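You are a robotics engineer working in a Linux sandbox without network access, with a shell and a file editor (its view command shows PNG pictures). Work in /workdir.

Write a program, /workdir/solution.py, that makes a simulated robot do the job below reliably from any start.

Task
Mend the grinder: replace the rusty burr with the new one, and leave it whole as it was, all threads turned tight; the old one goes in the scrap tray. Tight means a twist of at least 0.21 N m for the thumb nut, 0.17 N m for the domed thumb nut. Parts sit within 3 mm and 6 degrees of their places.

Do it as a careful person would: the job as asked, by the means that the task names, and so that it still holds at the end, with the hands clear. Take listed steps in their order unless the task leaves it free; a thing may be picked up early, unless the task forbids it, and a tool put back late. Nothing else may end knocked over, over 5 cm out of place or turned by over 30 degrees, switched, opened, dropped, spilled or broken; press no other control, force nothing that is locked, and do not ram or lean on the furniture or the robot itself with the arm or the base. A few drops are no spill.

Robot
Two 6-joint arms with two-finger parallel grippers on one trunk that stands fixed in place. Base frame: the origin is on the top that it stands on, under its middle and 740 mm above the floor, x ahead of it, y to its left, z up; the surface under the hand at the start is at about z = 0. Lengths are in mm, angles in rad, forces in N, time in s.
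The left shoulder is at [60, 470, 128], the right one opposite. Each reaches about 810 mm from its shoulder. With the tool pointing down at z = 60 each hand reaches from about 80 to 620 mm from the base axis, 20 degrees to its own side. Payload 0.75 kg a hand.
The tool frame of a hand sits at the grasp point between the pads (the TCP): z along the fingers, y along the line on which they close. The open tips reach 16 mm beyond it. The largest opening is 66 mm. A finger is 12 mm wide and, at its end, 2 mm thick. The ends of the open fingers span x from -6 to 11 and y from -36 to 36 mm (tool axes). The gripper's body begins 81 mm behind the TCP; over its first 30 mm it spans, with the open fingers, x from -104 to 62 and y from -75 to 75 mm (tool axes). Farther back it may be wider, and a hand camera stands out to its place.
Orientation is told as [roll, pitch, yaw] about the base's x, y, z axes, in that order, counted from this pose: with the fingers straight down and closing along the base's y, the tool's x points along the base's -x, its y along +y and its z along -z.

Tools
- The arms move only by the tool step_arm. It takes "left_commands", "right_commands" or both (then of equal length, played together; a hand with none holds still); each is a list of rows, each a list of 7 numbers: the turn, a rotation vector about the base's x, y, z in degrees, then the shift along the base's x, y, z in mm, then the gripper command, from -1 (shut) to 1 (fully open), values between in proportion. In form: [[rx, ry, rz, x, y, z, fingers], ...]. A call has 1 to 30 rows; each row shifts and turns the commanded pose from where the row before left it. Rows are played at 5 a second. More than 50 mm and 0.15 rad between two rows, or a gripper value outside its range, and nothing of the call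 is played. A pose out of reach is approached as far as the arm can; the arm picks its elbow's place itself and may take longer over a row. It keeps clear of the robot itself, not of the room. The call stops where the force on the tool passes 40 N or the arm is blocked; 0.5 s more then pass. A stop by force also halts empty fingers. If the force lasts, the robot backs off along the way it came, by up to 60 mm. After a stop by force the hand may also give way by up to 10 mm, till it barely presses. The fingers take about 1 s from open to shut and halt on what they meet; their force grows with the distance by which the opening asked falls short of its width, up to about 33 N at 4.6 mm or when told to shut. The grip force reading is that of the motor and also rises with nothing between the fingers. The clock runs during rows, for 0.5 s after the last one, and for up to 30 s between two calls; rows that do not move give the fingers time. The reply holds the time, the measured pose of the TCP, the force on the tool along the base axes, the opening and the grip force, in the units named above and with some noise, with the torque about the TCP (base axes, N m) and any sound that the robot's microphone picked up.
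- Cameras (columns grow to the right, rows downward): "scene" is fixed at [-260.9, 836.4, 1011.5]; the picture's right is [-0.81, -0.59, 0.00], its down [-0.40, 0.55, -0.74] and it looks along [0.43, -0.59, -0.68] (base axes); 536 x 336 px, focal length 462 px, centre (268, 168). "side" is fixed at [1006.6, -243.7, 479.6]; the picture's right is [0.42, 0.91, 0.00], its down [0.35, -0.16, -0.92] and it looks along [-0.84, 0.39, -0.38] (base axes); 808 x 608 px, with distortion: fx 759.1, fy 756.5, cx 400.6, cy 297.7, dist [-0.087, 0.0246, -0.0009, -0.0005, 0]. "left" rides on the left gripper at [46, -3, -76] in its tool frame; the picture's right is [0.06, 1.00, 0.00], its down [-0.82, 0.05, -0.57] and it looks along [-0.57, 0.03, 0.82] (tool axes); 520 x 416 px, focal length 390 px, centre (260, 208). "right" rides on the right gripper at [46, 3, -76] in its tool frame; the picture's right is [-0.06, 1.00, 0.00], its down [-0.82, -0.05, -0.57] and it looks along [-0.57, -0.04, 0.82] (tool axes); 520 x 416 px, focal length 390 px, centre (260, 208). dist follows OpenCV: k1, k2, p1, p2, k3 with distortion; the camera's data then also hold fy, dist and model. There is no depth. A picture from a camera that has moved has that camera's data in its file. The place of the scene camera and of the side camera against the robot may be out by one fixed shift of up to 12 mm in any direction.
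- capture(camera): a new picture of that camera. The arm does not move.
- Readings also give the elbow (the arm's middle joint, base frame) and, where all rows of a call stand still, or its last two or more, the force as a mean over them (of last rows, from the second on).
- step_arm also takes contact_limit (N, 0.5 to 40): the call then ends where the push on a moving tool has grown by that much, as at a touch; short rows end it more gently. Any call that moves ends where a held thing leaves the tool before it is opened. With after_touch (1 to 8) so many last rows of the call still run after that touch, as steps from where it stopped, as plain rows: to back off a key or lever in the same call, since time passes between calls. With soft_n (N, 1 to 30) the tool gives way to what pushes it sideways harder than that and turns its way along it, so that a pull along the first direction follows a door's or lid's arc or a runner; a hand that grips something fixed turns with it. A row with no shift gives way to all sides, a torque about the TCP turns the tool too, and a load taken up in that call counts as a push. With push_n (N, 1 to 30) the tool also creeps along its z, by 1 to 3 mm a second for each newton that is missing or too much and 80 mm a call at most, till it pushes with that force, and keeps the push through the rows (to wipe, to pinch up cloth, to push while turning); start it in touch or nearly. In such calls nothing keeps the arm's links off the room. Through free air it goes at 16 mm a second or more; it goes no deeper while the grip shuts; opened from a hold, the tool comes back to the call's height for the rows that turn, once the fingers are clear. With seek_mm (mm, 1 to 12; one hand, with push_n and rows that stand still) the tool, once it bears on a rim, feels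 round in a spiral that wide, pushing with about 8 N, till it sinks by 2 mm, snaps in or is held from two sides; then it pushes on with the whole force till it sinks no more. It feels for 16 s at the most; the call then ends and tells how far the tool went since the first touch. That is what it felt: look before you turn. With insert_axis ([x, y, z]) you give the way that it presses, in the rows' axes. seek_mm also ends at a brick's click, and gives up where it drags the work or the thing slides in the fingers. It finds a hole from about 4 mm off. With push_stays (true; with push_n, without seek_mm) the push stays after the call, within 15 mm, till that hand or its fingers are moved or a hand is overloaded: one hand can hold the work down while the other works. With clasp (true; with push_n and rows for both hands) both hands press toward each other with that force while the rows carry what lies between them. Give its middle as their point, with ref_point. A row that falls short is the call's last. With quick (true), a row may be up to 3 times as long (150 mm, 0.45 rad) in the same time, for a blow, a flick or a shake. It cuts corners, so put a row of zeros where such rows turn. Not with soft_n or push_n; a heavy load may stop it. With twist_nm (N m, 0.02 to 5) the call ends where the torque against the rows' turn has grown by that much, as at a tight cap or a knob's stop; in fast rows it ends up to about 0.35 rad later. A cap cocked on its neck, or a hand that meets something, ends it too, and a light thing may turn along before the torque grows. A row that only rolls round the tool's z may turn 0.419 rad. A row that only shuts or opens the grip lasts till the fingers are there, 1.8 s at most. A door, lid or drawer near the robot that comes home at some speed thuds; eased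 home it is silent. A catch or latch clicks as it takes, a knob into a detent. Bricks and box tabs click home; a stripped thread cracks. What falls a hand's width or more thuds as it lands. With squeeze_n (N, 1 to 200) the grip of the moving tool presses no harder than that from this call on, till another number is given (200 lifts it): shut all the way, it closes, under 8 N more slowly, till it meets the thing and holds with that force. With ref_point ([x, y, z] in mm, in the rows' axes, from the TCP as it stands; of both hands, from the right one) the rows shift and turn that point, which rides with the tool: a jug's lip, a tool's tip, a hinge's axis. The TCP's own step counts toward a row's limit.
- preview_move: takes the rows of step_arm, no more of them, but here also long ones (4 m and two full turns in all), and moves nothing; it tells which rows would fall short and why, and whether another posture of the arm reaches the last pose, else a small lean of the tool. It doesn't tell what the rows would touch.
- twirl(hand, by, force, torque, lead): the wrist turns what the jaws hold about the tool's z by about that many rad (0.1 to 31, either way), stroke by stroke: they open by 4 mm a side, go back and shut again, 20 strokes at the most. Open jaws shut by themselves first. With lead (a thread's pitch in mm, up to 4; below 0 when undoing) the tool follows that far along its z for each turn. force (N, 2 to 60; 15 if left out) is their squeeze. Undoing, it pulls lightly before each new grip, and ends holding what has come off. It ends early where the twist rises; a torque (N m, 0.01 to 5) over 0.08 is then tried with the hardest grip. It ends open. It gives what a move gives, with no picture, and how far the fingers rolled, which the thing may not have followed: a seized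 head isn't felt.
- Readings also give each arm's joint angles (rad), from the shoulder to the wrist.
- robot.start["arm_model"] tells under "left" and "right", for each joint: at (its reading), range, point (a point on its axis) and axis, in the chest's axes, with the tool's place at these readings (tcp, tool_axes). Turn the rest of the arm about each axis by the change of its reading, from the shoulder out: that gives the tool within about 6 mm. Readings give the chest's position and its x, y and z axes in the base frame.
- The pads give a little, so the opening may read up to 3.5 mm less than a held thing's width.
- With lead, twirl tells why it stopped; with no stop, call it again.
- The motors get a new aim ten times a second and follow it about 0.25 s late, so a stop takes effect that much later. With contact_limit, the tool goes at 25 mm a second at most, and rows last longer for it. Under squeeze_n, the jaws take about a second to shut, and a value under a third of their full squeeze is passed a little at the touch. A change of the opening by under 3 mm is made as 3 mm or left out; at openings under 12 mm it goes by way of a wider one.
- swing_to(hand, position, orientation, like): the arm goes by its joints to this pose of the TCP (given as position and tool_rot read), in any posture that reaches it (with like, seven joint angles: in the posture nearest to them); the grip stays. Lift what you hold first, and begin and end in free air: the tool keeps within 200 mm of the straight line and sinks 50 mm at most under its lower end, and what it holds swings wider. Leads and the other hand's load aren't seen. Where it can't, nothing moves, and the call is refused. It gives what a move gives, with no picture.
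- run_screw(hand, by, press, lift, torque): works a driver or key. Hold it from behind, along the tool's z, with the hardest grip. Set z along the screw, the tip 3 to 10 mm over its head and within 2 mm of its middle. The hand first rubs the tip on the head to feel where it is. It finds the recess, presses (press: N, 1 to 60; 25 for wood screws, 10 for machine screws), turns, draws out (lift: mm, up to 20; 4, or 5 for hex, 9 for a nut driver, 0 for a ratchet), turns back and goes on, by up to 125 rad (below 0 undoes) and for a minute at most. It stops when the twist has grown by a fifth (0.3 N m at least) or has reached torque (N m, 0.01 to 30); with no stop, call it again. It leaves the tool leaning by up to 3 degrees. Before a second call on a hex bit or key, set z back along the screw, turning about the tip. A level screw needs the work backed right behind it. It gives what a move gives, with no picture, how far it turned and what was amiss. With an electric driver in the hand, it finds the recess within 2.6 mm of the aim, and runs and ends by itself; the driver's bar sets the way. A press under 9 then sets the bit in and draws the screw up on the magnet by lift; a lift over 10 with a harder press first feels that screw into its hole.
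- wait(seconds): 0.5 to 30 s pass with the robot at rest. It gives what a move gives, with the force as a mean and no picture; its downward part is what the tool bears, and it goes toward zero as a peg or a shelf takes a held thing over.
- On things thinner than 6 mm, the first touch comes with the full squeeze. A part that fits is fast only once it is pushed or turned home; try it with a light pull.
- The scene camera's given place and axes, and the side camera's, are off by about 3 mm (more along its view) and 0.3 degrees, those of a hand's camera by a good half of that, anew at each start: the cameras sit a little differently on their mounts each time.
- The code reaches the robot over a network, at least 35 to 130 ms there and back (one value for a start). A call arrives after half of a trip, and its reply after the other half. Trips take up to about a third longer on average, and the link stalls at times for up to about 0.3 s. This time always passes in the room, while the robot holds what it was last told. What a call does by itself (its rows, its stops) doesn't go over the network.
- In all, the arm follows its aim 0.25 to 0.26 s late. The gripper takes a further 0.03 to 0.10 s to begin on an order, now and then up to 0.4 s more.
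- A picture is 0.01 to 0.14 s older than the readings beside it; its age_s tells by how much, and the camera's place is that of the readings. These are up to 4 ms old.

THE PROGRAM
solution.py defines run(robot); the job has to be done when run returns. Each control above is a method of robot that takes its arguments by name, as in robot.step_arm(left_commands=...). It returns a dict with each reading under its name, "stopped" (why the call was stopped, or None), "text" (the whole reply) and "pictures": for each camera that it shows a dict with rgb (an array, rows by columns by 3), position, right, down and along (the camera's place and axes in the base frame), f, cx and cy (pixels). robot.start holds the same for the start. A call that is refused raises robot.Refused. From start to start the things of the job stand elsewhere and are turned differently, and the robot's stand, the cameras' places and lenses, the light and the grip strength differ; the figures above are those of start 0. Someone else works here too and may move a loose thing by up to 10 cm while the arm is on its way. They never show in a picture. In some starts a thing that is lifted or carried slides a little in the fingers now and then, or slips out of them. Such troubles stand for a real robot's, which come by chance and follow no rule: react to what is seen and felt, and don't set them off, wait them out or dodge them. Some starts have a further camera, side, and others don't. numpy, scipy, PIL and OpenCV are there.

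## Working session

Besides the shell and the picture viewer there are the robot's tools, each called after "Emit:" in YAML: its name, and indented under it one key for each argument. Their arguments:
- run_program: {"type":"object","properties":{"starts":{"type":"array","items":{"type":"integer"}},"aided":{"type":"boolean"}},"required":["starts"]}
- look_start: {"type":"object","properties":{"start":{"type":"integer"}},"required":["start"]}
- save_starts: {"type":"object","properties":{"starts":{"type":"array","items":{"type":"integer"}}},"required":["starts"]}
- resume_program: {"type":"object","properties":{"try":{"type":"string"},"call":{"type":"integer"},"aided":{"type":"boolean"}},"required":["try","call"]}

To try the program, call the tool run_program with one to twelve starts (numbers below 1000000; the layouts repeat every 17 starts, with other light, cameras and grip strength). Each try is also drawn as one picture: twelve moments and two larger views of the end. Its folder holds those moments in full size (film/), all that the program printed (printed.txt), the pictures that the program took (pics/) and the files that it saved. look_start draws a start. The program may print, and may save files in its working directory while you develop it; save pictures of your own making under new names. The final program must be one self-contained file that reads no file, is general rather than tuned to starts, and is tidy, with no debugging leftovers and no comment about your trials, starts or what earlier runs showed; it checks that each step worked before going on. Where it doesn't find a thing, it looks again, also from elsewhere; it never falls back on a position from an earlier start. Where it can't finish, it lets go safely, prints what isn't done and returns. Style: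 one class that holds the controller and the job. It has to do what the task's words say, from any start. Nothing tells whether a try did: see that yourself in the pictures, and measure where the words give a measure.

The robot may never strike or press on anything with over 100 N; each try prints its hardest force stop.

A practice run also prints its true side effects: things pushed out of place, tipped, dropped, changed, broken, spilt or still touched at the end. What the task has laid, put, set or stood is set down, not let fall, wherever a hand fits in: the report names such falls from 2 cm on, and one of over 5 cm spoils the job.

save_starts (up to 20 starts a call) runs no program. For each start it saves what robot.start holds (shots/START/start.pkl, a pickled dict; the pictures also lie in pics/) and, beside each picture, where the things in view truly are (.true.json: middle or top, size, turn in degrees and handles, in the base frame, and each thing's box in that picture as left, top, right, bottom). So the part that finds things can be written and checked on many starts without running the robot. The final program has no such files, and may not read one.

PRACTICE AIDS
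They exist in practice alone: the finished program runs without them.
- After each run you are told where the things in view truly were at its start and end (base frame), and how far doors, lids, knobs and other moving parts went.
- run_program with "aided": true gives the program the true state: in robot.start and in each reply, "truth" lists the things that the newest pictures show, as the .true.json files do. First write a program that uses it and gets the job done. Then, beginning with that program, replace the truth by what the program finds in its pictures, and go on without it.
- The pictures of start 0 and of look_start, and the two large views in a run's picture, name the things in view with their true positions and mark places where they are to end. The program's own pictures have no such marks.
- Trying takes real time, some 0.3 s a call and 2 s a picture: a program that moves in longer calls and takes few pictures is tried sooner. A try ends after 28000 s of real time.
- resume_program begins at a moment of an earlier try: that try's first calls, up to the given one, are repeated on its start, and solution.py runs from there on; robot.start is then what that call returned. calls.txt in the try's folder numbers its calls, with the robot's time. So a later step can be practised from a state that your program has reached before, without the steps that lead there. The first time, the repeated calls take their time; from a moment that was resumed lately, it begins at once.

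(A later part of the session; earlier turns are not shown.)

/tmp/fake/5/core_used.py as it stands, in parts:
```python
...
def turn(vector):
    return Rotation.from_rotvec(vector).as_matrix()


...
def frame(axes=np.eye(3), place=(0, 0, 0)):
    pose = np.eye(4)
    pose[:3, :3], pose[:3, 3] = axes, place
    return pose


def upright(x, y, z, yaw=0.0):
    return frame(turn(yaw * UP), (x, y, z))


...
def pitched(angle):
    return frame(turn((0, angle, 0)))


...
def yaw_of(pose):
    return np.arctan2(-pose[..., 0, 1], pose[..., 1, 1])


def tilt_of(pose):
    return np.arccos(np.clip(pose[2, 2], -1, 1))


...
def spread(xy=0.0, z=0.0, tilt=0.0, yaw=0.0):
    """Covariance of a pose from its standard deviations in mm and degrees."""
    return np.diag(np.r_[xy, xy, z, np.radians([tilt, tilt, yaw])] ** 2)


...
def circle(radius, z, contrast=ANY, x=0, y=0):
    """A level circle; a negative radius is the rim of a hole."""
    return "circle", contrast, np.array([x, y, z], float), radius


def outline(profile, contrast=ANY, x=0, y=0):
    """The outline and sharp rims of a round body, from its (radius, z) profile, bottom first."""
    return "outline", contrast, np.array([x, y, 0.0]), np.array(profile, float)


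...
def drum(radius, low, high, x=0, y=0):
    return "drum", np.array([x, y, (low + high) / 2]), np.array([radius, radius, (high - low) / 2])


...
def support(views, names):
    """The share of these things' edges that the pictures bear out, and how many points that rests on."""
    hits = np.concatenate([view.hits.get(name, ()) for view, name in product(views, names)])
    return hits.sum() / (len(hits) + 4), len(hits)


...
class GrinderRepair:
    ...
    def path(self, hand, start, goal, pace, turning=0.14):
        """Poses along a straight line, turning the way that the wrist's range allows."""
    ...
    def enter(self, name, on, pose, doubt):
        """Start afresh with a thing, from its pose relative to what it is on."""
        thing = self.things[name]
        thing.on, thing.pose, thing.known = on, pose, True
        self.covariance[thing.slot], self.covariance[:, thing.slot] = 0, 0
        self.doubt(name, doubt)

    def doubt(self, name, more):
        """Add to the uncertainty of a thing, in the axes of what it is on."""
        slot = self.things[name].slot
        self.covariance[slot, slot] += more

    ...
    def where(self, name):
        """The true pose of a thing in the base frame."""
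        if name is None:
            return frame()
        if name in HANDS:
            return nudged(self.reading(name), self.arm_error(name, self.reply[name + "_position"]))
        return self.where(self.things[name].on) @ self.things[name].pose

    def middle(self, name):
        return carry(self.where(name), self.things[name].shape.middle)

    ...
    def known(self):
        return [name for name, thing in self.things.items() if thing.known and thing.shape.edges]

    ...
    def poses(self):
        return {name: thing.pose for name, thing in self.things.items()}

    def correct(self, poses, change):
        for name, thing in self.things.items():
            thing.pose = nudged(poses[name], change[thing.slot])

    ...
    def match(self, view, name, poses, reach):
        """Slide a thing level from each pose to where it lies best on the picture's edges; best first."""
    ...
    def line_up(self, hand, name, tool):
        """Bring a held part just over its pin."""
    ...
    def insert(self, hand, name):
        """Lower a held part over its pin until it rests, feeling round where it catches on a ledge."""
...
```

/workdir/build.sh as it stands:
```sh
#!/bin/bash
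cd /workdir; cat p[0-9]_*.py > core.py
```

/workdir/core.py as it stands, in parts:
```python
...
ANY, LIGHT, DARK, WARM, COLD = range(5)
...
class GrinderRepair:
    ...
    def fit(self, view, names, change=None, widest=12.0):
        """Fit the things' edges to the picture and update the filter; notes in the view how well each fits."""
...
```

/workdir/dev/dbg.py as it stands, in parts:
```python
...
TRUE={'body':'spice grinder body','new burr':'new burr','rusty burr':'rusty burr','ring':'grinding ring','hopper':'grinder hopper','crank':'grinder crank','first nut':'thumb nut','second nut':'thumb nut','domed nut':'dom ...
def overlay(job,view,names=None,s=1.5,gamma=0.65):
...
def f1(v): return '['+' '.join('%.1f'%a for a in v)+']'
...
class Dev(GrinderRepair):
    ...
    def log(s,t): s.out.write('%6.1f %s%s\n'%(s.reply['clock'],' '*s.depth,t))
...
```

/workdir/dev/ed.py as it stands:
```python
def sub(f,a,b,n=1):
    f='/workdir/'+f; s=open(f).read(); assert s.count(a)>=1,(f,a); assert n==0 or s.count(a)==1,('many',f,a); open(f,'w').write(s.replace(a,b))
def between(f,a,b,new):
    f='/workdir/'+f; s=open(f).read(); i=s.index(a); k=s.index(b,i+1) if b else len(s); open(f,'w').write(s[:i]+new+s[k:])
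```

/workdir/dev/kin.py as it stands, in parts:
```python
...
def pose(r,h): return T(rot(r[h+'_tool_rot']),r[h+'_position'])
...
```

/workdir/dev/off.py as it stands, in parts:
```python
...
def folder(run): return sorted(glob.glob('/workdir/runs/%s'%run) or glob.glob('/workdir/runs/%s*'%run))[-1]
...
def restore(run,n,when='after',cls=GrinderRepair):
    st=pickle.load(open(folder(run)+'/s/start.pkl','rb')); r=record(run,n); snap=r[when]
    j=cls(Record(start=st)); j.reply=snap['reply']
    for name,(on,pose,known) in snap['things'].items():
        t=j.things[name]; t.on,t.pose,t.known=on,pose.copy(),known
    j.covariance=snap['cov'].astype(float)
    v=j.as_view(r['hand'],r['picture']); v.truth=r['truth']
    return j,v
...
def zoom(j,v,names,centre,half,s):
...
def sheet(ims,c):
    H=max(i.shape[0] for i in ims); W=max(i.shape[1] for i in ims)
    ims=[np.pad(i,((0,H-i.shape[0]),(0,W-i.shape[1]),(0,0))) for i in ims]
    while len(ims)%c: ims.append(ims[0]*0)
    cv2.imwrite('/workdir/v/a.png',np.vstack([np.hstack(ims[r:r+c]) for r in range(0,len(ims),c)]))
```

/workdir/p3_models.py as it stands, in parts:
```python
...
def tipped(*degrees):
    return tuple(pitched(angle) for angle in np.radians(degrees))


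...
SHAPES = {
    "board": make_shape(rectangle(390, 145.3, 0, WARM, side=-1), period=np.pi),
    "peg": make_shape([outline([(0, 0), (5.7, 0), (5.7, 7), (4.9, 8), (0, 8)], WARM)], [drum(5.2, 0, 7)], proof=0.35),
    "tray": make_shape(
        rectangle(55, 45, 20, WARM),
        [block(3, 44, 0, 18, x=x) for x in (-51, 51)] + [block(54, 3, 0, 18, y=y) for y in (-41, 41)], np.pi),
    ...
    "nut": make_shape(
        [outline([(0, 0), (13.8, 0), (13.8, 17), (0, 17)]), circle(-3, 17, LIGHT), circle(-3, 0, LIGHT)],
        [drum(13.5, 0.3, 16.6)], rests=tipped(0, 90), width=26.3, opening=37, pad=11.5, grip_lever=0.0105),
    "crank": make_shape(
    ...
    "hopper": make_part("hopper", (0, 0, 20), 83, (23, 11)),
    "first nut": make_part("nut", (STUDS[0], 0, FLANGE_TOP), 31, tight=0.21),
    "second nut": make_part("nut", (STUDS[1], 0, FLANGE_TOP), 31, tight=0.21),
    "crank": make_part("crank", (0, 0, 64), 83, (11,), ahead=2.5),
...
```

```bash
cd /workdir && cat > /tmp/t1.py <<'P'
import sys; sys.path.insert(0,'/workdir/dev')
from off import *
def rel(j,v,name):
    T={t['name']:t for t in v.truth}
    m=j.middle(name); t=min([t for t in v.truth if t['name']==TRUE[name]],key=lambda t:np.linalg.norm(t['centre']-m))
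    e=m-t['centre']-(j.where('body')[:3,3]-np.r_[T['spice grinder body']['centre'][:2],90])
    return f1(turn(-yaw_of(j.where(v.hand))*UP)@e)
def arm(j,h): e=gap(frame(),j.things[h].pose); return f1(e[:3])+f1(np.degrees(e[3:]))
for run,name,ns in (('018_start15','new burr',(137,138,139,140)),):
  for n in ns:
    for tilt in (0,1,3):
        j,v=restore(run,n,'before'); b=arm(j,v.hand)
        j.doubt(v.hand,spread(0,0,tilt,0)); j.fit(v,j.known()); 
        sl=j.things[v.hand].slot
        print(n,tilt,b,'->',arm(j,v.hand),rel(j,v,name) if n>137 else '',f1(np.degrees(np.sqrt(j.covariance[sl,sl].diagonal()[3:]))),'%.2f'%support([v],['body'])[0])
P
python3 /tmp/t1.py; grep "#1[23][0-9] l" runs/018_start15/log.txt | cut -c1-70 | tail -12
```

```text
137 0 [1.7 -0.3 -1.6][0.9 -1.2 -3.0] -> [1.8 -0.2 -1.6][0.9 -1.2 -3.1]  [0.3 0.2 0.2] 0.00
137 1 [1.7 -0.3 -1.6][0.9 -1.2 -3.0] -> [1.8 -0.2 -1.6][0.8 -1.2 -3.1]  [0.4 0.2 0.2] 0.00
137 3 [1.7 -0.3 -1.6][0.9 -1.2 -3.0] -> [1.8 -0.2 -1.6][0.8 -1.2 -3.1]  [0.5 0.2 0.2] 0.00
138 0 [1.8 -0.2 -1.6][0.9 -1.2 -3.1] -> [1.0 -2.9 0.4][1.4 -0.9 -3.1] [-2.9 -0.7 0.9] [0.2 0.2 0.3] 0.93
138 1 [1.8 -0.2 -1.6][0.9 -1.2 -3.1] -> [1.1 -3.2 0.6][1.5 -0.9 -3.1] [-2.9 -0.8 1.1] [0.2 0.2 0.3] 0.94
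138 3 [1.8 -0.2 -1.6][0.9 -1.2 -3.1] -> [1.1 -3.1 0.5][1.5 -0.9 -3.1] [-2.9 -0.8 1.0] [0.2 0.2 0.3] 0.93
139 0 [1.0 -2.9 0.4][1.4 -0.9 -3.1] -> [1.1 -2.7 0.6][1.5 -1.0 -3.0] [-2.5 -0.8 0.9] [0.2 0.2 0.2] 0.94
139 1 [1.0 -2.9 0.4][1.4 -0.9 -3.1] -> [1.0 -2.8 0.5][1.5 -1.0 -3.0] [-2.6 -0.8 0.9] [0.2 0.2 0.2] 0.93
139 3 [1.0 -2.9 0.4][1.4 -0.9 -3.1] -> [1.1 -2.8 0.5][1.5 -1.0 -3.0] [-2.5 -0.8 0.9] [0.2 0.2 0.2] 0.93
140 0 [1.1 -2.7 0.6][1.5 -1.0 -3.0] -> [0.8 -2.9 0.3][1.5 -1.0 -3.1] [-2.4 -0.3 1.3] [0.2 0.2 0.2] 0.92
140 1 [1.1 -2.7 0.6][1.5 -1.0 -3.0] -> [0.8 -2.9 0.3][1.5 -1.0 -3.1] [-2.4 -0.3 1.3] [0.2 0.2 0.2] 0.92
140 3 [1.1 -2.7 0.6][1.5 -1.0 -3.0] -> [0.8 -2.9 0.4][1.5 -1.0 -3.1] [-2.4 -0.3 1.3] [0.2 0.2 0.2] 0.92
 871.0    #133 l arm[2.0 0.3 -1.8][0.8 -1.2 -3.0] board:204/0.97 new_b
 873.8    #134 l arm[2.1 -0.2 -1.9][0.8 -1.2 -3.0] board:160/0.97 new_
 876.8    #135 l arm[1.8 -0.3 -1.7][0.8 -1.3 -3.0] board:130/0.95 new_
 879.6     #136 l arm[1.7 -0.3 -1.6][0.9 -1.2 -3.0] board:101/0.93 new
 888.5    #137 l arm[1.8 -0.2 -1.6][0.9 -1.2 -3.1] board:135/0.93 new_
 897.0   #138 l arm[1.0 -2.9 0.4][1.4 -0.9 -3.1] board:74/0.92 tray:34
 900.4    #139 l arm[1.1 -2.7 0.6][1.5 -1.0 -3.0] board:73/0.91 tray:3
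```

```bash
cd /workdir && cat > /tmp/t2.py <<'P'
import sys; sys.path.insert(0,'/workdir/dev')
from off import *
exec(open('/tmp/t1.py').read().split('for run')[0].split('import *')[1])
B=SHAPES['body']; E=list(B.edges)
groups={'all':range(len(E)),'no shaft':[i for i in range(len(E)) if i!=13],'no seat':[i for i in range(len(E)) if i!=12],'no sky':range(4,len(E)),'nofar':[i for i in range(len(E)) if i not in(1,3)],'no sq':[i for i in range(len(E)) if i not in (8,9,10,11,14)]}
def first(run,name):
    L=open(folder(run)+'/log.txt').read().split('> line_up(')
    for seg in L[1:]:
        if name in seg[:30]: return [int(a) for a in __import__('re').findall(r'#(\d+) ',seg)[1:4]]
for run,name in (('018_start15','new burr'),('018_start10','new burr'),('018_start1','hopper'),('018_start1','new burr'),('018_start5','ring')):
  for n in first(run,name):
    out=[]
    for g,idx in groups.items():
      for only in (['body',name],):
        B.edges=[E[i] for i in idx]
        j,v=restore(run,n,'before'); j.doubt(v.hand,spread(2,2,1,1)); j.fit(v,only); out.append(g+rel(j,v,name))
    print(run[4:],n,' '.join(out))
P
python3 /tmp/t2.py
```

```text
start15 138 all[-2.1 -0.7 1.3] no shaft[-2.2 0.1 1.2] no seat[-2.8 -0.8 0.7] no sky[-1.3 -0.3 -0.1] nofar[-2.1 -0.7 1.3] no sq[-2.8 -1.0 1.0]
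start15 139 all[-1.9 -0.8 1.3] no shaft[-2.0 -0.6 1.4] no seat[-1.8 -1.0 0.9] no sky[-1.3 -0.7 0.1] nofar[-1.9 -0.9 1.2] no sq[-2.3 -0.9 1.1]
start15 140 all[-2.4 -0.4 1.2] no shaft[-2.7 -0.5 1.3] no seat[-1.4 -0.3 1.3] no sky[-1.6 -0.2 -0.2] nofar[-2.3 -0.4 1.2] no sq[-2.4 -0.4 1.2]
start10 142 all[-1.4 -0.5 2.8] no shaft[-1.5 -0.2 2.8] no seat[-0.6 -0.5 1.8] no sky[0.0 -0.1 -0.5] nofar[-0.9 -0.6 2.4] no sq[-2.2 -0.6 2.4]
start10 143 all[-2.2 -0.8 1.7] no shaft[-2.2 0.0 1.7] no seat[-0.6 -0.7 1.4] no sky[-1.3 -0.3 0.4] nofar[-1.9 -1.0 1.5] no sq[-2.2 -0.8 1.7]
start10 144 all[-2.9 -0.6 1.5] no shaft[-3.2 -0.2 1.7] no seat[-1.5 -0.5 1.3] no sky[-1.9 -0.2 -0.1] nofar[-2.4 -0.8 1.3] no sq[-2.9 -0.6 1.5]
start1 204 all[-1.6 -0.0 0.6] no shaft[-1.6 -0.0 0.6] no seat[-1.5 -0.1 -0.3] no sky[-1.8 0.1 0.5] nofar[-1.8 0.1 0.5] no sq[-1.6 -0.0 0.6]
start1 205 all[-2.3 -0.3 1.0] no shaft[-2.3 -0.3 1.0] no seat[-2.3 -0.3 1.0] no sky[-2.4 -0.2 1.1] nofar[-2.4 -0.2 1.1] no sq[-2.3 -0.3 1.0]
start1 206 all[-2.3 -0.4 1.2] no shaft[-2.3 -0.4 1.2] no seat[-2.3 -0.4 1.2] no sky[-2.4 -0.3 1.2] nofar[-2.4 -0.3 1.2] no sq[-2.3 -0.4 1.2]
start1 162 all[-2.3 -0.7 0.8] no shaft[-2.3 -1.7 1.6] no seat[-3.4 1.2 -2.1] no sky[-0.7 -0.1 -1.8] nofar[-2.3 -0.7 1.0] no sq[-1.7 -0.6 1.1]
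start1 163 all[-2.2 -1.2 1.2] no shaft[-2.1 -1.0 1.3] no seat[-1.2 -1.2 1.3] no sky[-1.7 -0.7 0.5] nofar[-2.1 -1.3 1.1] no sq[-2.2 -1.2 1.2]
start1 164 all[-0.9 -1.0 -0.2] no shaft[-1.3 -1.5 0.1] no seat[-0.2 -0.9 0.2] no sky[-0.3 -0.5 -1.4] nofar[-0.8 -1.0 -0.1] no sq[-0.9 -1.0 -0.2]
start5 171 all[0.9 -0.7 1.4] no shaft[1.0 -0.2 1.4] no seat[1.6 -0.6 0.8] no sky[0.8 -0.1 0.8] nofar[0.9 -0.8 1.4] no sq[0.9 -0.7 1.4]
start5 172 all[1.4 -0.0 -0.4] no shaft[1.3 0.0 -0.3] no seat[2.0 -0.3 -0.3] no sky[1.4 0.1 -1.6] nofar[1.5 -0.1 -1.0] no sq[1.4 -0.0 -0.4]
start5 173 all[0.9 0.3 -0.1] no shaft[0.8 0.3 -0.1] no seat[1.1 0.2 0.1] no sky[0.8 0.5 -1.2] nofar[1.0 0.2 -0.7] no sq[0.9 0.3 -0.1]
```

```bash
cd /workdir && cat > /tmp/t3.py <<'P'
import sys,re; sys.path.insert(0,'/workdir/dev')
from off import *
ims=[]
for run,name in (('018_start1','second nut'),('018_start9','new burr'),('018_start11','second nut'),('018_start13','first nut'),('018_start6','crank')):
    L=open(folder(run)+'/log.txt').read(); k=L.index('SETBACK no grip'); n=int(re.findall(r'#(\d+) ',L[:k])[-1])
    if run=='018_start1':
        k=L.index("SETBACK the second nut isn't"); k=L.index('< search = True',k); n=int(re.findall(r'#(\d+) ',L[:k])[-1])
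    j,v=restore(run,n); p=j.where(name)
    print(run,n,f1(j.middle(name)),'tilt %.0f'%np.degrees(tilt_of(p)),'axis',f1(p[:3,2]),[(t['centre'],t.get('tilt'),t['yaw']) for t in v.truth if t['name']==TRUE[name]],'body',f1(j.where('body')[:3,3]),'%.0f'%np.degrees(yaw_of(j.where('body'))),'board',f1(j.where('board')[:3,3]))
    ims.append(overlay(j,v,s=1.1))
sheet(ims,3)
P
python3 /tmp/t3.py
```

```text
018_start1 92 [501.9 -56.7 12.9] tilt 26 axis [-0.2 -0.4 0.9] [([387.0, 94.0, 122.0], 0, -85.0), ([500.0, -54.0, 15.0], 144, -27.0)] body [395.8 29.5 90.0] -85 board [337.8 77.9 12.0]
018_start9 149 [239.1 158.8 25.0] tilt 0 axis [0.0 0.0 1.0] [([242.0, 161.0, 28.0], 10, -12.0)] body [296.2 25.1 90.0] -51 board [332.7 74.8 12.0]
018_start11 77 [264.2 14.4 104.6] tilt 55 axis [0.0 0.8 0.6] [([267.0, 110.0, 122.0], 0, -94.0), ([423.0, -111.0, 21.0], 0, -40.0)] body [265.1 44.5 90.0] -94 board [337.9 79.2 12.0]
018_start13 121 [360.4 105.7 101.6] tilt 96 axis [1.0 -0.2 -0.1] [([414.0, 198.0, 99.0], 180, 167.0), ([219.0, 156.0, 21.0], 0, 15.0)] body [367.9 166.8 90.0] -100 board [323.5 2.5 12.0]
018_start6 470 [240.5 218.8 29.7] tilt 1 axis [0.0 0.0 1.0] [([232.0, 216.0, 30.0], 0, 29.0)] body [357.4 144.9 90.0] -139 board [331.9 100.1 12.0]
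```

View /workdir/v/a.png

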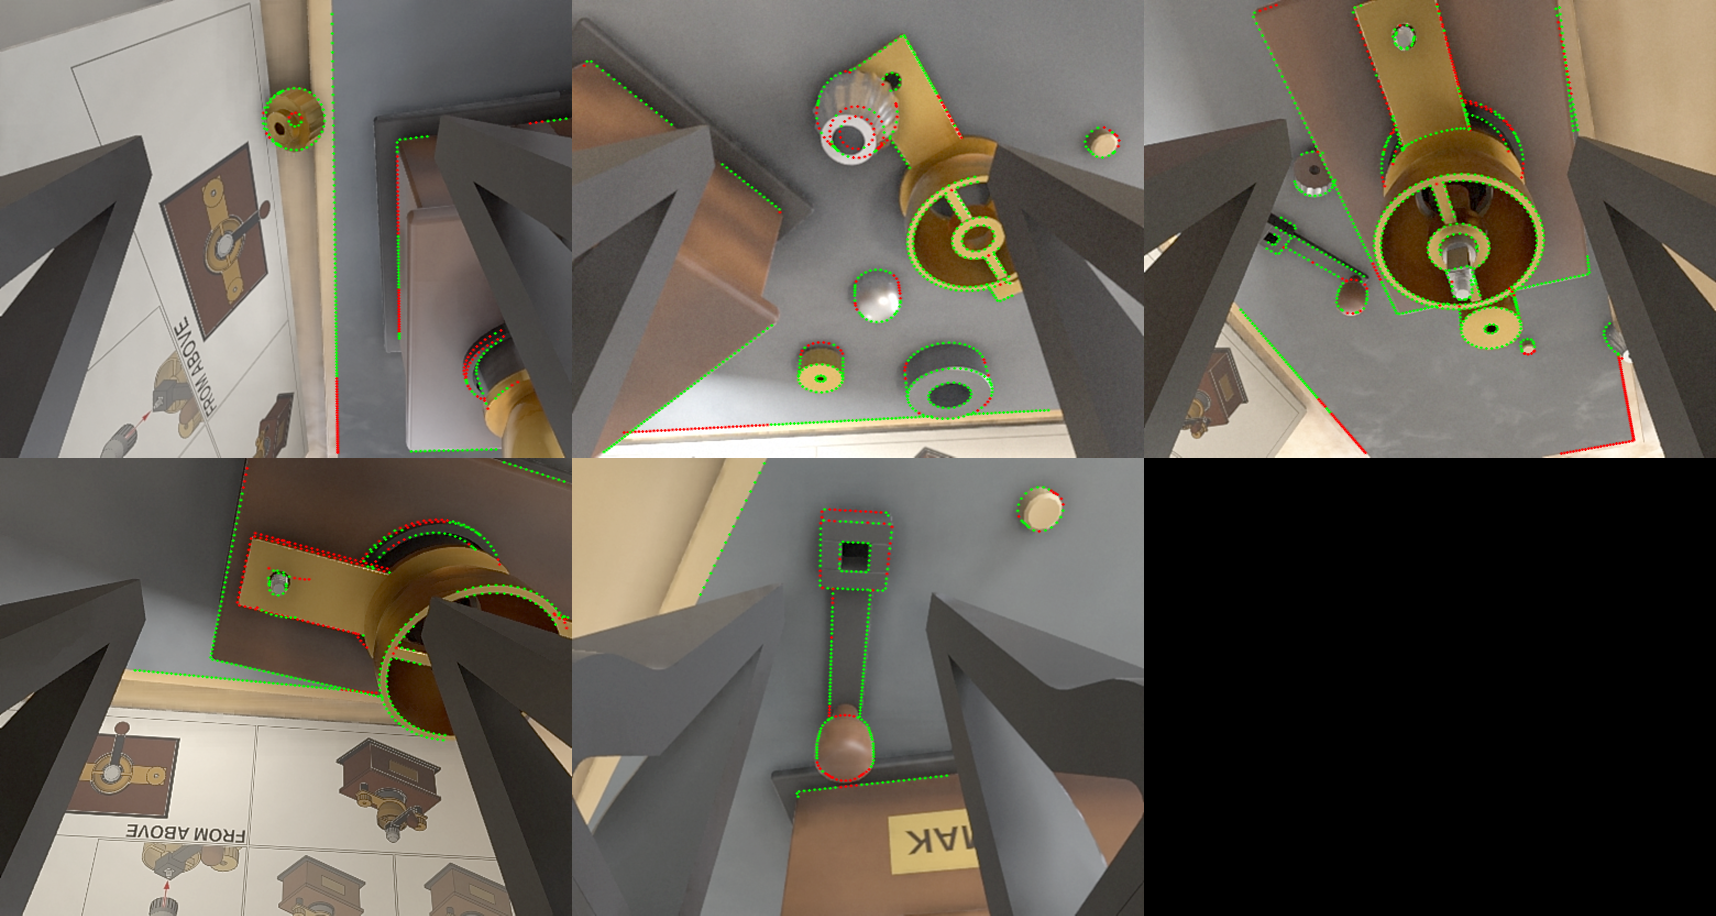

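```bash
cd /workdir && cat > /tmp/t4.py <<'P'
import sys,re; sys.path.insert(0,'/workdir/dev')
from off import *
ims=[]
def nut(r,h): return [outline([(0, 0), (r, 0), (r,h),(13.8,h),(13.8, 17), (0, 17)]), circle(-3, 17, LIGHT), circle(-3, 0, LIGHT)]
S=SHAPES['nut']
for r in (6.5,7,7.5,8):
  row=[]
  for h in (2.5,3,3.5,4,4.5,5):
    S.edges=nut(r,h); tot=[]
    for n in (223,224,225,226,227):
        j,v=restore('018_start0',n); t=j.things['first nut']
        t.pose=t.pose@frame(turn((np.pi,0,0)),(0,0,17)); j.doubt('first nut',spread(2,2,1,0)); j.fit(v,['first nut']); j.fit(v,['first nut'])
        tot.append(support([v],['first nut'])[0])
    row.append('%.3f'%np.mean(tot))
  print(r,row)
S.edges=nut(7.5,4)
for n in (224,226):
    j,v=restore('018_start0',n); t=j.things['first nut']
    t.pose=t.pose@frame(turn((np.pi,0,0)),(0,0,17)); j.doubt('first nut',spread(2,2,1,0)); j.fit(v,['first nut']); j.fit(v,['first nut'])
    ims.append(zoom(j,v,['first nut'],j.middle('first nut'),75,4))
# low views of parts standing on the board
for run,n,name in (('018_start15',137,'first nut'),('018_start15',137,'domed nut'),('018_start9',149,'first nut'),('018_start9',149,'domed nut')):
    j,v=restore(run,n); ims.append(zoom(j,v,[],j.middle(name),30,10))
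sheet(ims,3)
P
python3 /tmp/t4.py; grep -n "DROP" runs/018_start*/log.txt | cut -c1-90
```

```text
6.5 ['0.629', '0.614', '0.603', '0.597', '0.577', '0.564']
7 ['0.702', '0.693', '0.685', '0.672', '0.645', '0.626']
7.5 ['0.757', '0.785', '0.799', '0.807', '0.802', '0.792']
8 ['0.758', '0.788', '0.812', '0.829', '0.836', '0.840']
runs/018_start11/log.txt:210: 239.9   DROP domed nut at [404.9 86.6 216.6]
runs/018_start11/log.txt:469: 464.8   DROP second nut at [318.2 -47.8 194.4]
runs/018_start13/log.txt:517: 632.1   DROP first nut at [382.1 227.7 195.5]
runs/018_start6/log.txt:231: 268.8   DROP domed nut at [364.7 269.5 209.2]
runs/018_start6/log.txt:1199: 707.7   DROP crank at [317.5 244.1 214.1]
runs/018_start6/log.txt:1719: 978.3   DROP second nut at [290.9 58.6 186.1]
runs/018_start6/log.txt:2035:1272.8   DROP ring at [218.6 28.6 84.2]
runs/018_start6/log.txt:2327:1477.9    DROP new burr at [266.6 234.1 211.3]
runs/018_start6/log.txt:2578:1658.6    DROP hopper at [380.4 349.6 98.0]
runs/018_start9/log.txt:253: 281.8   DROP crank at [266.9 3.5 222.8]
runs/018_start9/log.txt:868: 887.7    DROP new burr at [263.4 125.5 207.0]
```

View /workdir/v/a.png

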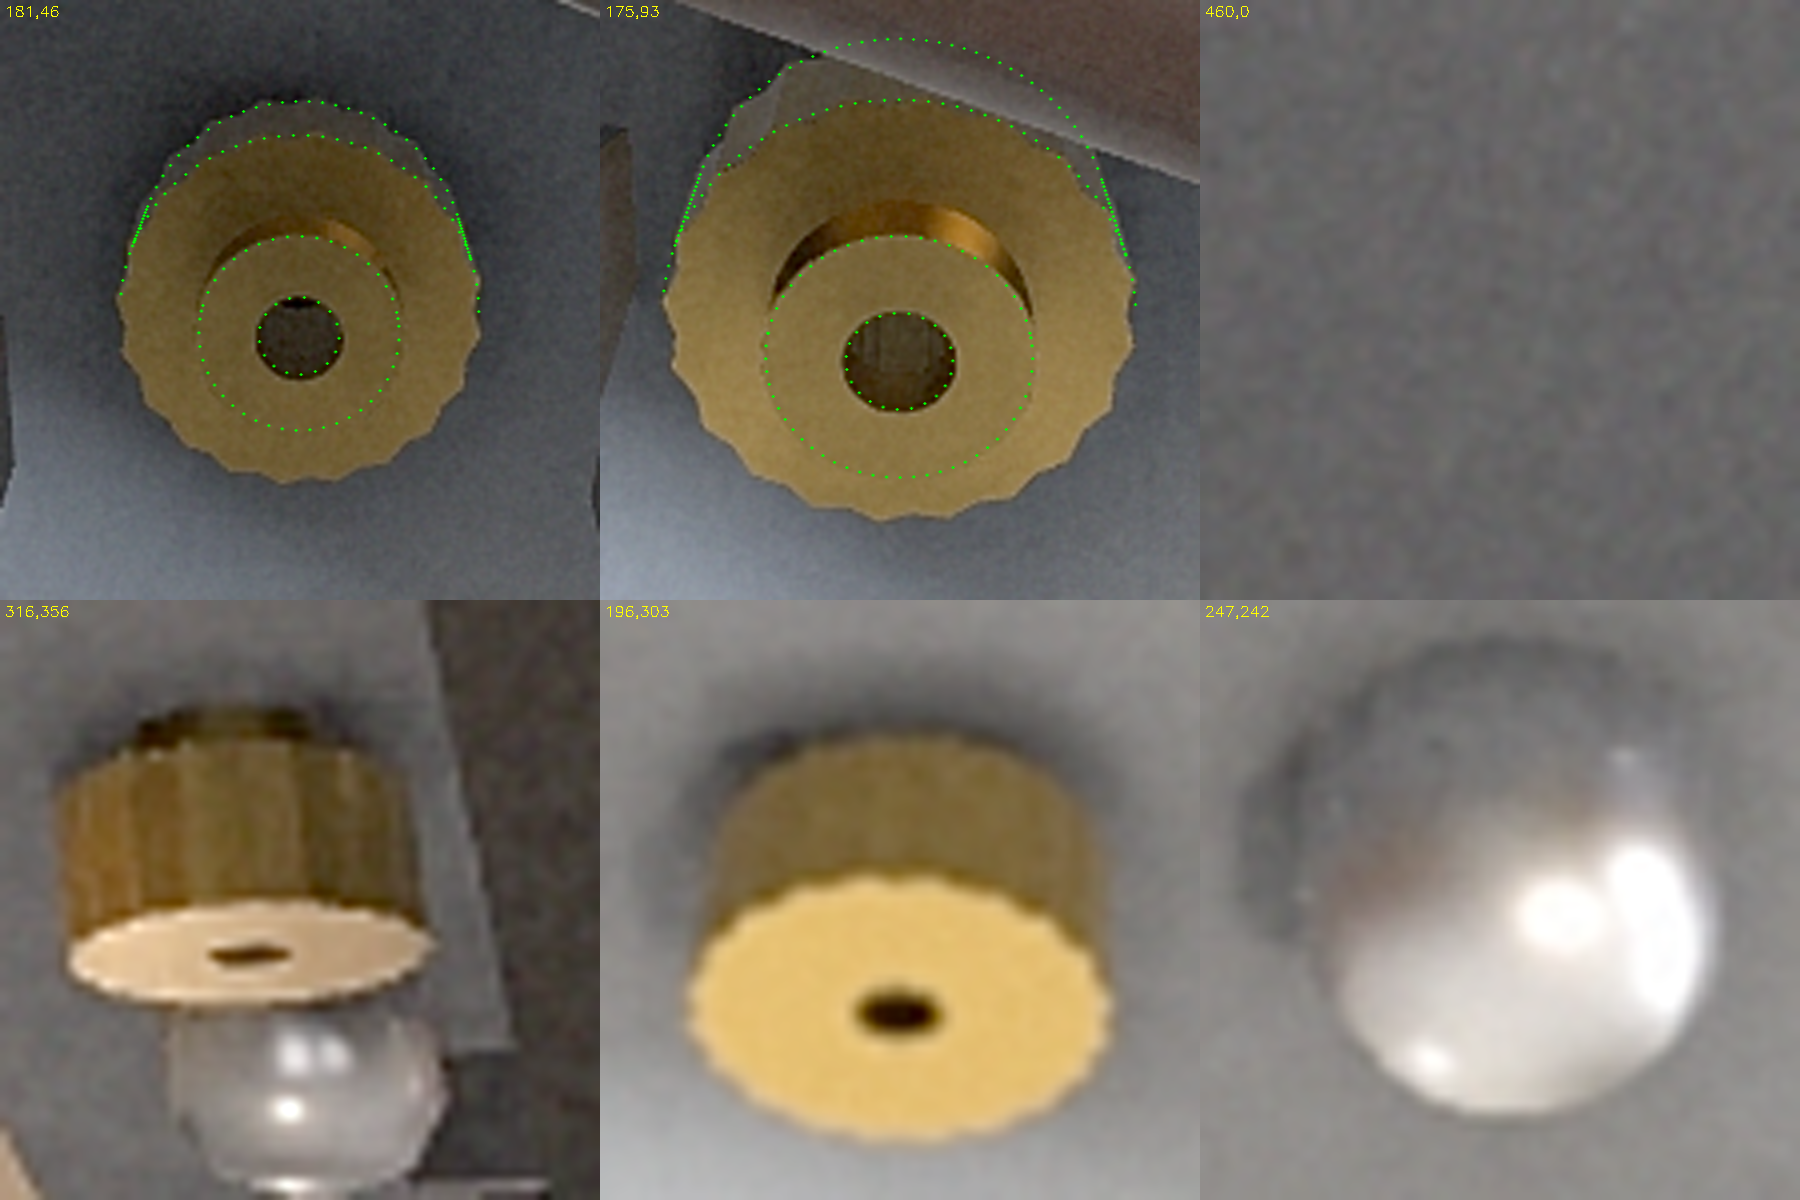

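```bash
cd /workdir && cat > /tmp/t4.py <<'P'
import sys,re; sys.path.insert(0,'/workdir/dev')
from off import *
S=SHAPES['nut']
def setn(r,h,R=13.8,hole=3.3):
    S.edges=[outline([(0, 0), (r, 0), (r,h),(R,h),(R, 17), (0, 17)]), circle(-hole, 17, LIGHT), circle(-hole, 0, LIGHT)]
    S.solids=[drum(r-.3,.3,h+.3),drum(13.5,h+.3,16.6)]
def ev(ns,flip):
    tot=[]
    for n in ns:
        j,v=restore('018_start0',n); t=j.things['first nut']
        if flip: t.pose=t.pose@frame(turn((np.pi,0,0)),(0,0,17))
        j.doubt('first nut',spread(2,2,1,0)); j.fit(v,['first nut']); j.fit(v,['first nut'])
        tot.append(support([v],['first nut'])[0])
    return np.mean(tot)
for r in (7.6,7.8,8,8.2):
  row=[]
  for h in (4,4.5,5,5.5):
    setn(r,h); row.append('%.3f/%.3f'%(ev((223,224,225,226,227),1),ev((212,213,214,215,216),0)))
  print(r,row)
for R in (13.4,13.6,13.8,14):
  row=[]
  for hole in (3,3.15,3.3,3.45):
    setn(8,5,R,hole); row.append('%.3f/%.3f'%(ev((223,224,225,226,227),1),ev((212,213,214,215,216),0)))
  print(R,row)
ims=[]
for run in ('018_start6','018_start11'):
  L=open(folder(run)+'/log.txt').read()
  ns=[int(m.group(1)) for m in re.finditer(r'#(\d+) [^\n]*domed nut\[[^]]*\] t(\d+)/(\d+)',L) if int(m.group(3))>30]
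  print(run,ns)
  for n in ns[::max(len(ns)//8,1)][:8]:
    j,v=restore(run,n); ims.append(zoom(j,v,['domed nut'],j.middle('domed nut'),62,3))
sheet(ims,4)
P
python3 /tmp/t4.py
```

```text
7.6 ['0.827/0.929', '0.850/0.930', '0.856/0.929', '0.856/0.922']
7.8 ['0.855/0.929', '0.870/0.930', '0.875/0.929', '0.871/0.922']
8 ['0.858/0.929', '0.874/0.930', '0.871/0.929', '0.861/0.922']
8.2 ['0.835/0.929', '0.848/0.930', '0.839/0.929', '0.824/0.922']
13.4 ['0.813/0.943', '0.813/0.945', '0.815/0.943', '0.809/0.929']
13.6 ['0.855/0.929', '0.855/0.929', '0.854/0.930', '0.855/0.927']
13.8 ['0.869/0.927', '0.870/0.929', '0.871/0.929', '0.872/0.929']
14 ['0.872/0.922', '0.876/0.924', '0.876/0.926', '0.876/0.927']
018_start6 []
018_start11 [37, 38, 39, 40, 41, 42, 45, 46, 47, 48, 49, 50, 51, 52, 53, 54, 55, 56, 57, 58]
```

View /workdir/v/a.png

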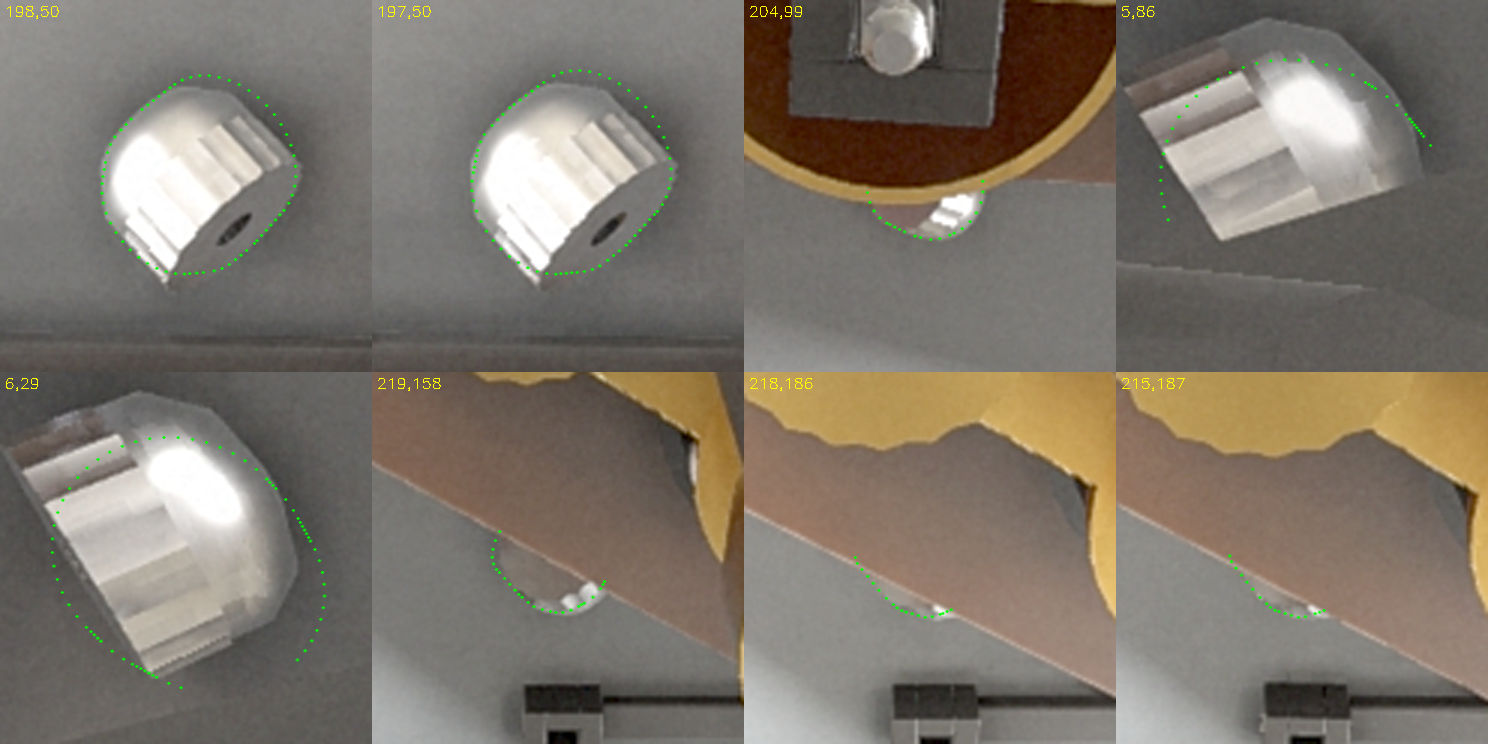

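```bash
cd /workdir && python3 - <<'P'
import sys; sys.path.insert(0,'dev')
from ed import *
sub('p3_models.py','''        [outline([(0, 0), (13.8, 0), (13.8, 17), (0, 17)]), circle(-3, 17, LIGHT), circle(-3, 0, LIGHT)],
        [drum(13.5, 0.3, 16.6)], rests=tipped(0, 90), width=26.3''','''        [outline([(0, 0), (7.9, 0), (7.9, 4.8), (13.8, 4.8), (13.8, 17), (0, 17)]), circle(-3.2, 17, LIGHT), circle(-3.2, 0, LIGHT)],
        [drum(7.6, 0.3, 5.1), drum(13.5, 5.1, 16.6)], rests=tipped(0, 90, 180), width=26.3''')
P
./build.sh; cat > /tmp/t5.py <<'P'
import sys,re; sys.path.insert(0,'/workdir/dev')
from off import *
S=SHAPES['cap']; name='domed nut'
def setp(p):
    R,h,r0,r1,z1,r2,z2,r3,z3,top=p
    S.edges=[outline([(0,0),(R,0),(R,h),(r0,h+.3),(r1,z1),(r2,z2),(r3,z3),(0,top)]), circle(-3.2, 0, LIGHT)]
    S.solids=[drum(R-.5,.3,h-.3),drum(r2-.8,h-.3,z2-.3),drum(r3-1,z2-.3,z3-.3)]
p=np.array([12.8,12,12.2,11.5,15,9,18.3,5,20.6,21.4]); setp(p)
items=[]
for n in (35,36,37,38,39,40,42,46,47,48,49):
    j,v=restore('018_start11',n); t=[t for t in v.truth if t['name']==TRUE[name]]
    if not t: continue
    t=t[0]; print(n,t['centre'],t['size'],t.get('tilt'),t['yaw'],f1(j.where('body')[:3,3]-[t for t in v.truth if 'body' in t['name']][0]['centre']) if any('body' in t['name'] for t in v.truth) else '')
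    j.enter(name,None,frame(),spread()); best=[]
    G=j.match(v,name,[upright(*(np.array(t['centre'])+(2,-1,0)),a)@pitched(np.radians(t['tilt']))@frame(place=(0,0,-10.5)) for a in np.arange(0,6.28,.15)],30)
    if not G: continue
    j.enter(name,None,G[0].pose,spread(2,1,5,5)); j.fit(v,[name]); j.fit(v,[name]); s=support([v],[name]); print('  ',G[0].score,s,f1(j.where(name)[:3,2]))
    if s[1]>55 and s[0]>.5: items.append((j,v,j.things[name].pose))
for run,ns in (('018_start4',range(20,34,2)),('018_start2',range(20,34,2)),('018_start10',range(20,34,2))):
  for n in ns:
    j,v=restore(run,n); j.fit(v,[name]); s=support([v],[name])
    if s[1]>70 and len(items)<22: items.append((j,v,j.things[name].pose))
print(len(items))
def ev():
    tot=[]
    for j,v,pose in items:
        cov=j.covariance.copy(); before=j.poses(); j.things[name].pose=pose; j.doubt(name,spread(.7,.5,2,2)); j.fit(v,[name]); tot.append(support([v],[name])[0]); j.correct(before,np.zeros(len(cov))); j.covariance=cov
    return np.array(tot)
best=ev().mean(); print(best)
for step in (.5,.25):
  for rep in range(2):
    for i in range(len(p)):
        for d in (step,-step):
            q=p.copy(); q[i]+=d; setp(q); s=ev().mean()
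            if s>best: best,p=s,q; break
    print(step,best,p)
setp(p); print(ev())
ims=[]
for j,v,pose in items[:12]:
    j.things[name].pose=pose; j.doubt(name,spread(.7,.5,2,2)); j.fit(v,[name]); ims.append(zoom(j,v,[name],j.middle(name),62,3))
sheet(ims,4)
P
python3 /tmp/t5.py
```

```text
35 [355.0, 53.0, 24.0] [25.0, 25.0, 21.0] 125 99.0 [2.2 -1.7 -2.0]
   0.6042523 (np.float64(0.8466554456420399), 102) [0.5 0.6 -0.5]
36 [355.0, 53.0, 24.0] [25.0, 25.0, 21.0] 125 99.0 [2.1 -1.7 -2.0]
   0.44400784 (np.float64(0.7763205873989991), 118) [0.6 0.6 -0.5]
37 [355.0, 53.0, 24.0] [25.0, 25.0, 21.0] 125 99.0 [2.2 -1.6 -2.0]
   0.4442616 (np.float64(0.7316136390841769), 119) [0.6 0.6 -0.5]
38 [355.0, 53.0, 24.0] [25.0, 25.0, 21.0] 125 99.0 [2.2 -1.5 -2.0]
   0.4401691 (np.float64(0.7024238364451308), 119) [0.6 0.6 -0.5]
39 [355.0, 53.0, 24.0] [25.0, 25.0, 21.0] 125 99.0 [2.1 -1.5 -2.0]
   0.43992516 (np.float64(0.7319203545862992), 120) [0.6 0.6 -0.5]
40 [355.0, 53.0, 24.0] [25.0, 25.0, 21.0] 125 99.0 [2.0 -1.6 -2.0]
   0.46897602 (np.float64(0.7229435456700039), 57) [0.5 0.6 -0.6]
42 [355.0, 53.0, 24.0] [25.0, 25.0, 21.0] 125 99.0 [2.4 -1.8 -2.0]
   0.4244674 (np.float64(0.0), 0) [-0.8 -0.0 -0.6]
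46 [355.0, 53.0, 24.0] [25.0, 25.0, 21.0] 125 99.0 [2.3 -1.8 -2.0]
   0.47744426 (np.float64(0.7456984231704513), 53) [-0.7 0.5 -0.5]
47 [355.0, 53.0, 24.0] [25.0, 25.0, 21.0] 125 99.0 [2.4 -1.8 -2.0]
   0.41087368 (np.float64(0.7174723725509752), 110) [0.5 0.7 -0.5]
48 [355.0, 53.0, 24.0] [25.0, 25.0, 21.0] 125 99.0 [2.4 -1.9 -2.0]
   0.47740793 (np.float64(0.78447871420216), 37) [-0.9 0.1 -0.5]
49 [355.0, 53.0, 24.0] [25.0, 25.0, 21.0] 125 99.0 [2.2 -1.8 -2.0]
   0.49590603 (np.float64(0.8296659784404642), 37) [-0.9 0.1 -0.5]
22
0.7757460389366567
0.5 0.8573766123783998 [12.3 12.5 12.2 12.  14.5  9.5 18.3  4.5 20.6 21.4]
0.5 0.8714586155257691 [12.3 13.  12.2 12.  14.5  9.5 18.3  4.  20.6 21.4]
0.25 0.9089772398083119 [12.55 13.25 12.2  12.   14.5   9.25 18.3   4.   20.6  21.15]
0.25 0.9136433801931676 [12.55 13.5  12.2  12.   14.75  9.25 18.3   4.   20.6  21.15]
[0.94 0.91 0.91 0.9  0.9  0.76 0.86 0.89 0.91 0.91 0.94 0.93 0.85 0.93 0.95 0.96 0.95 0.96 0.93 0.95 0.94 0.94]
```

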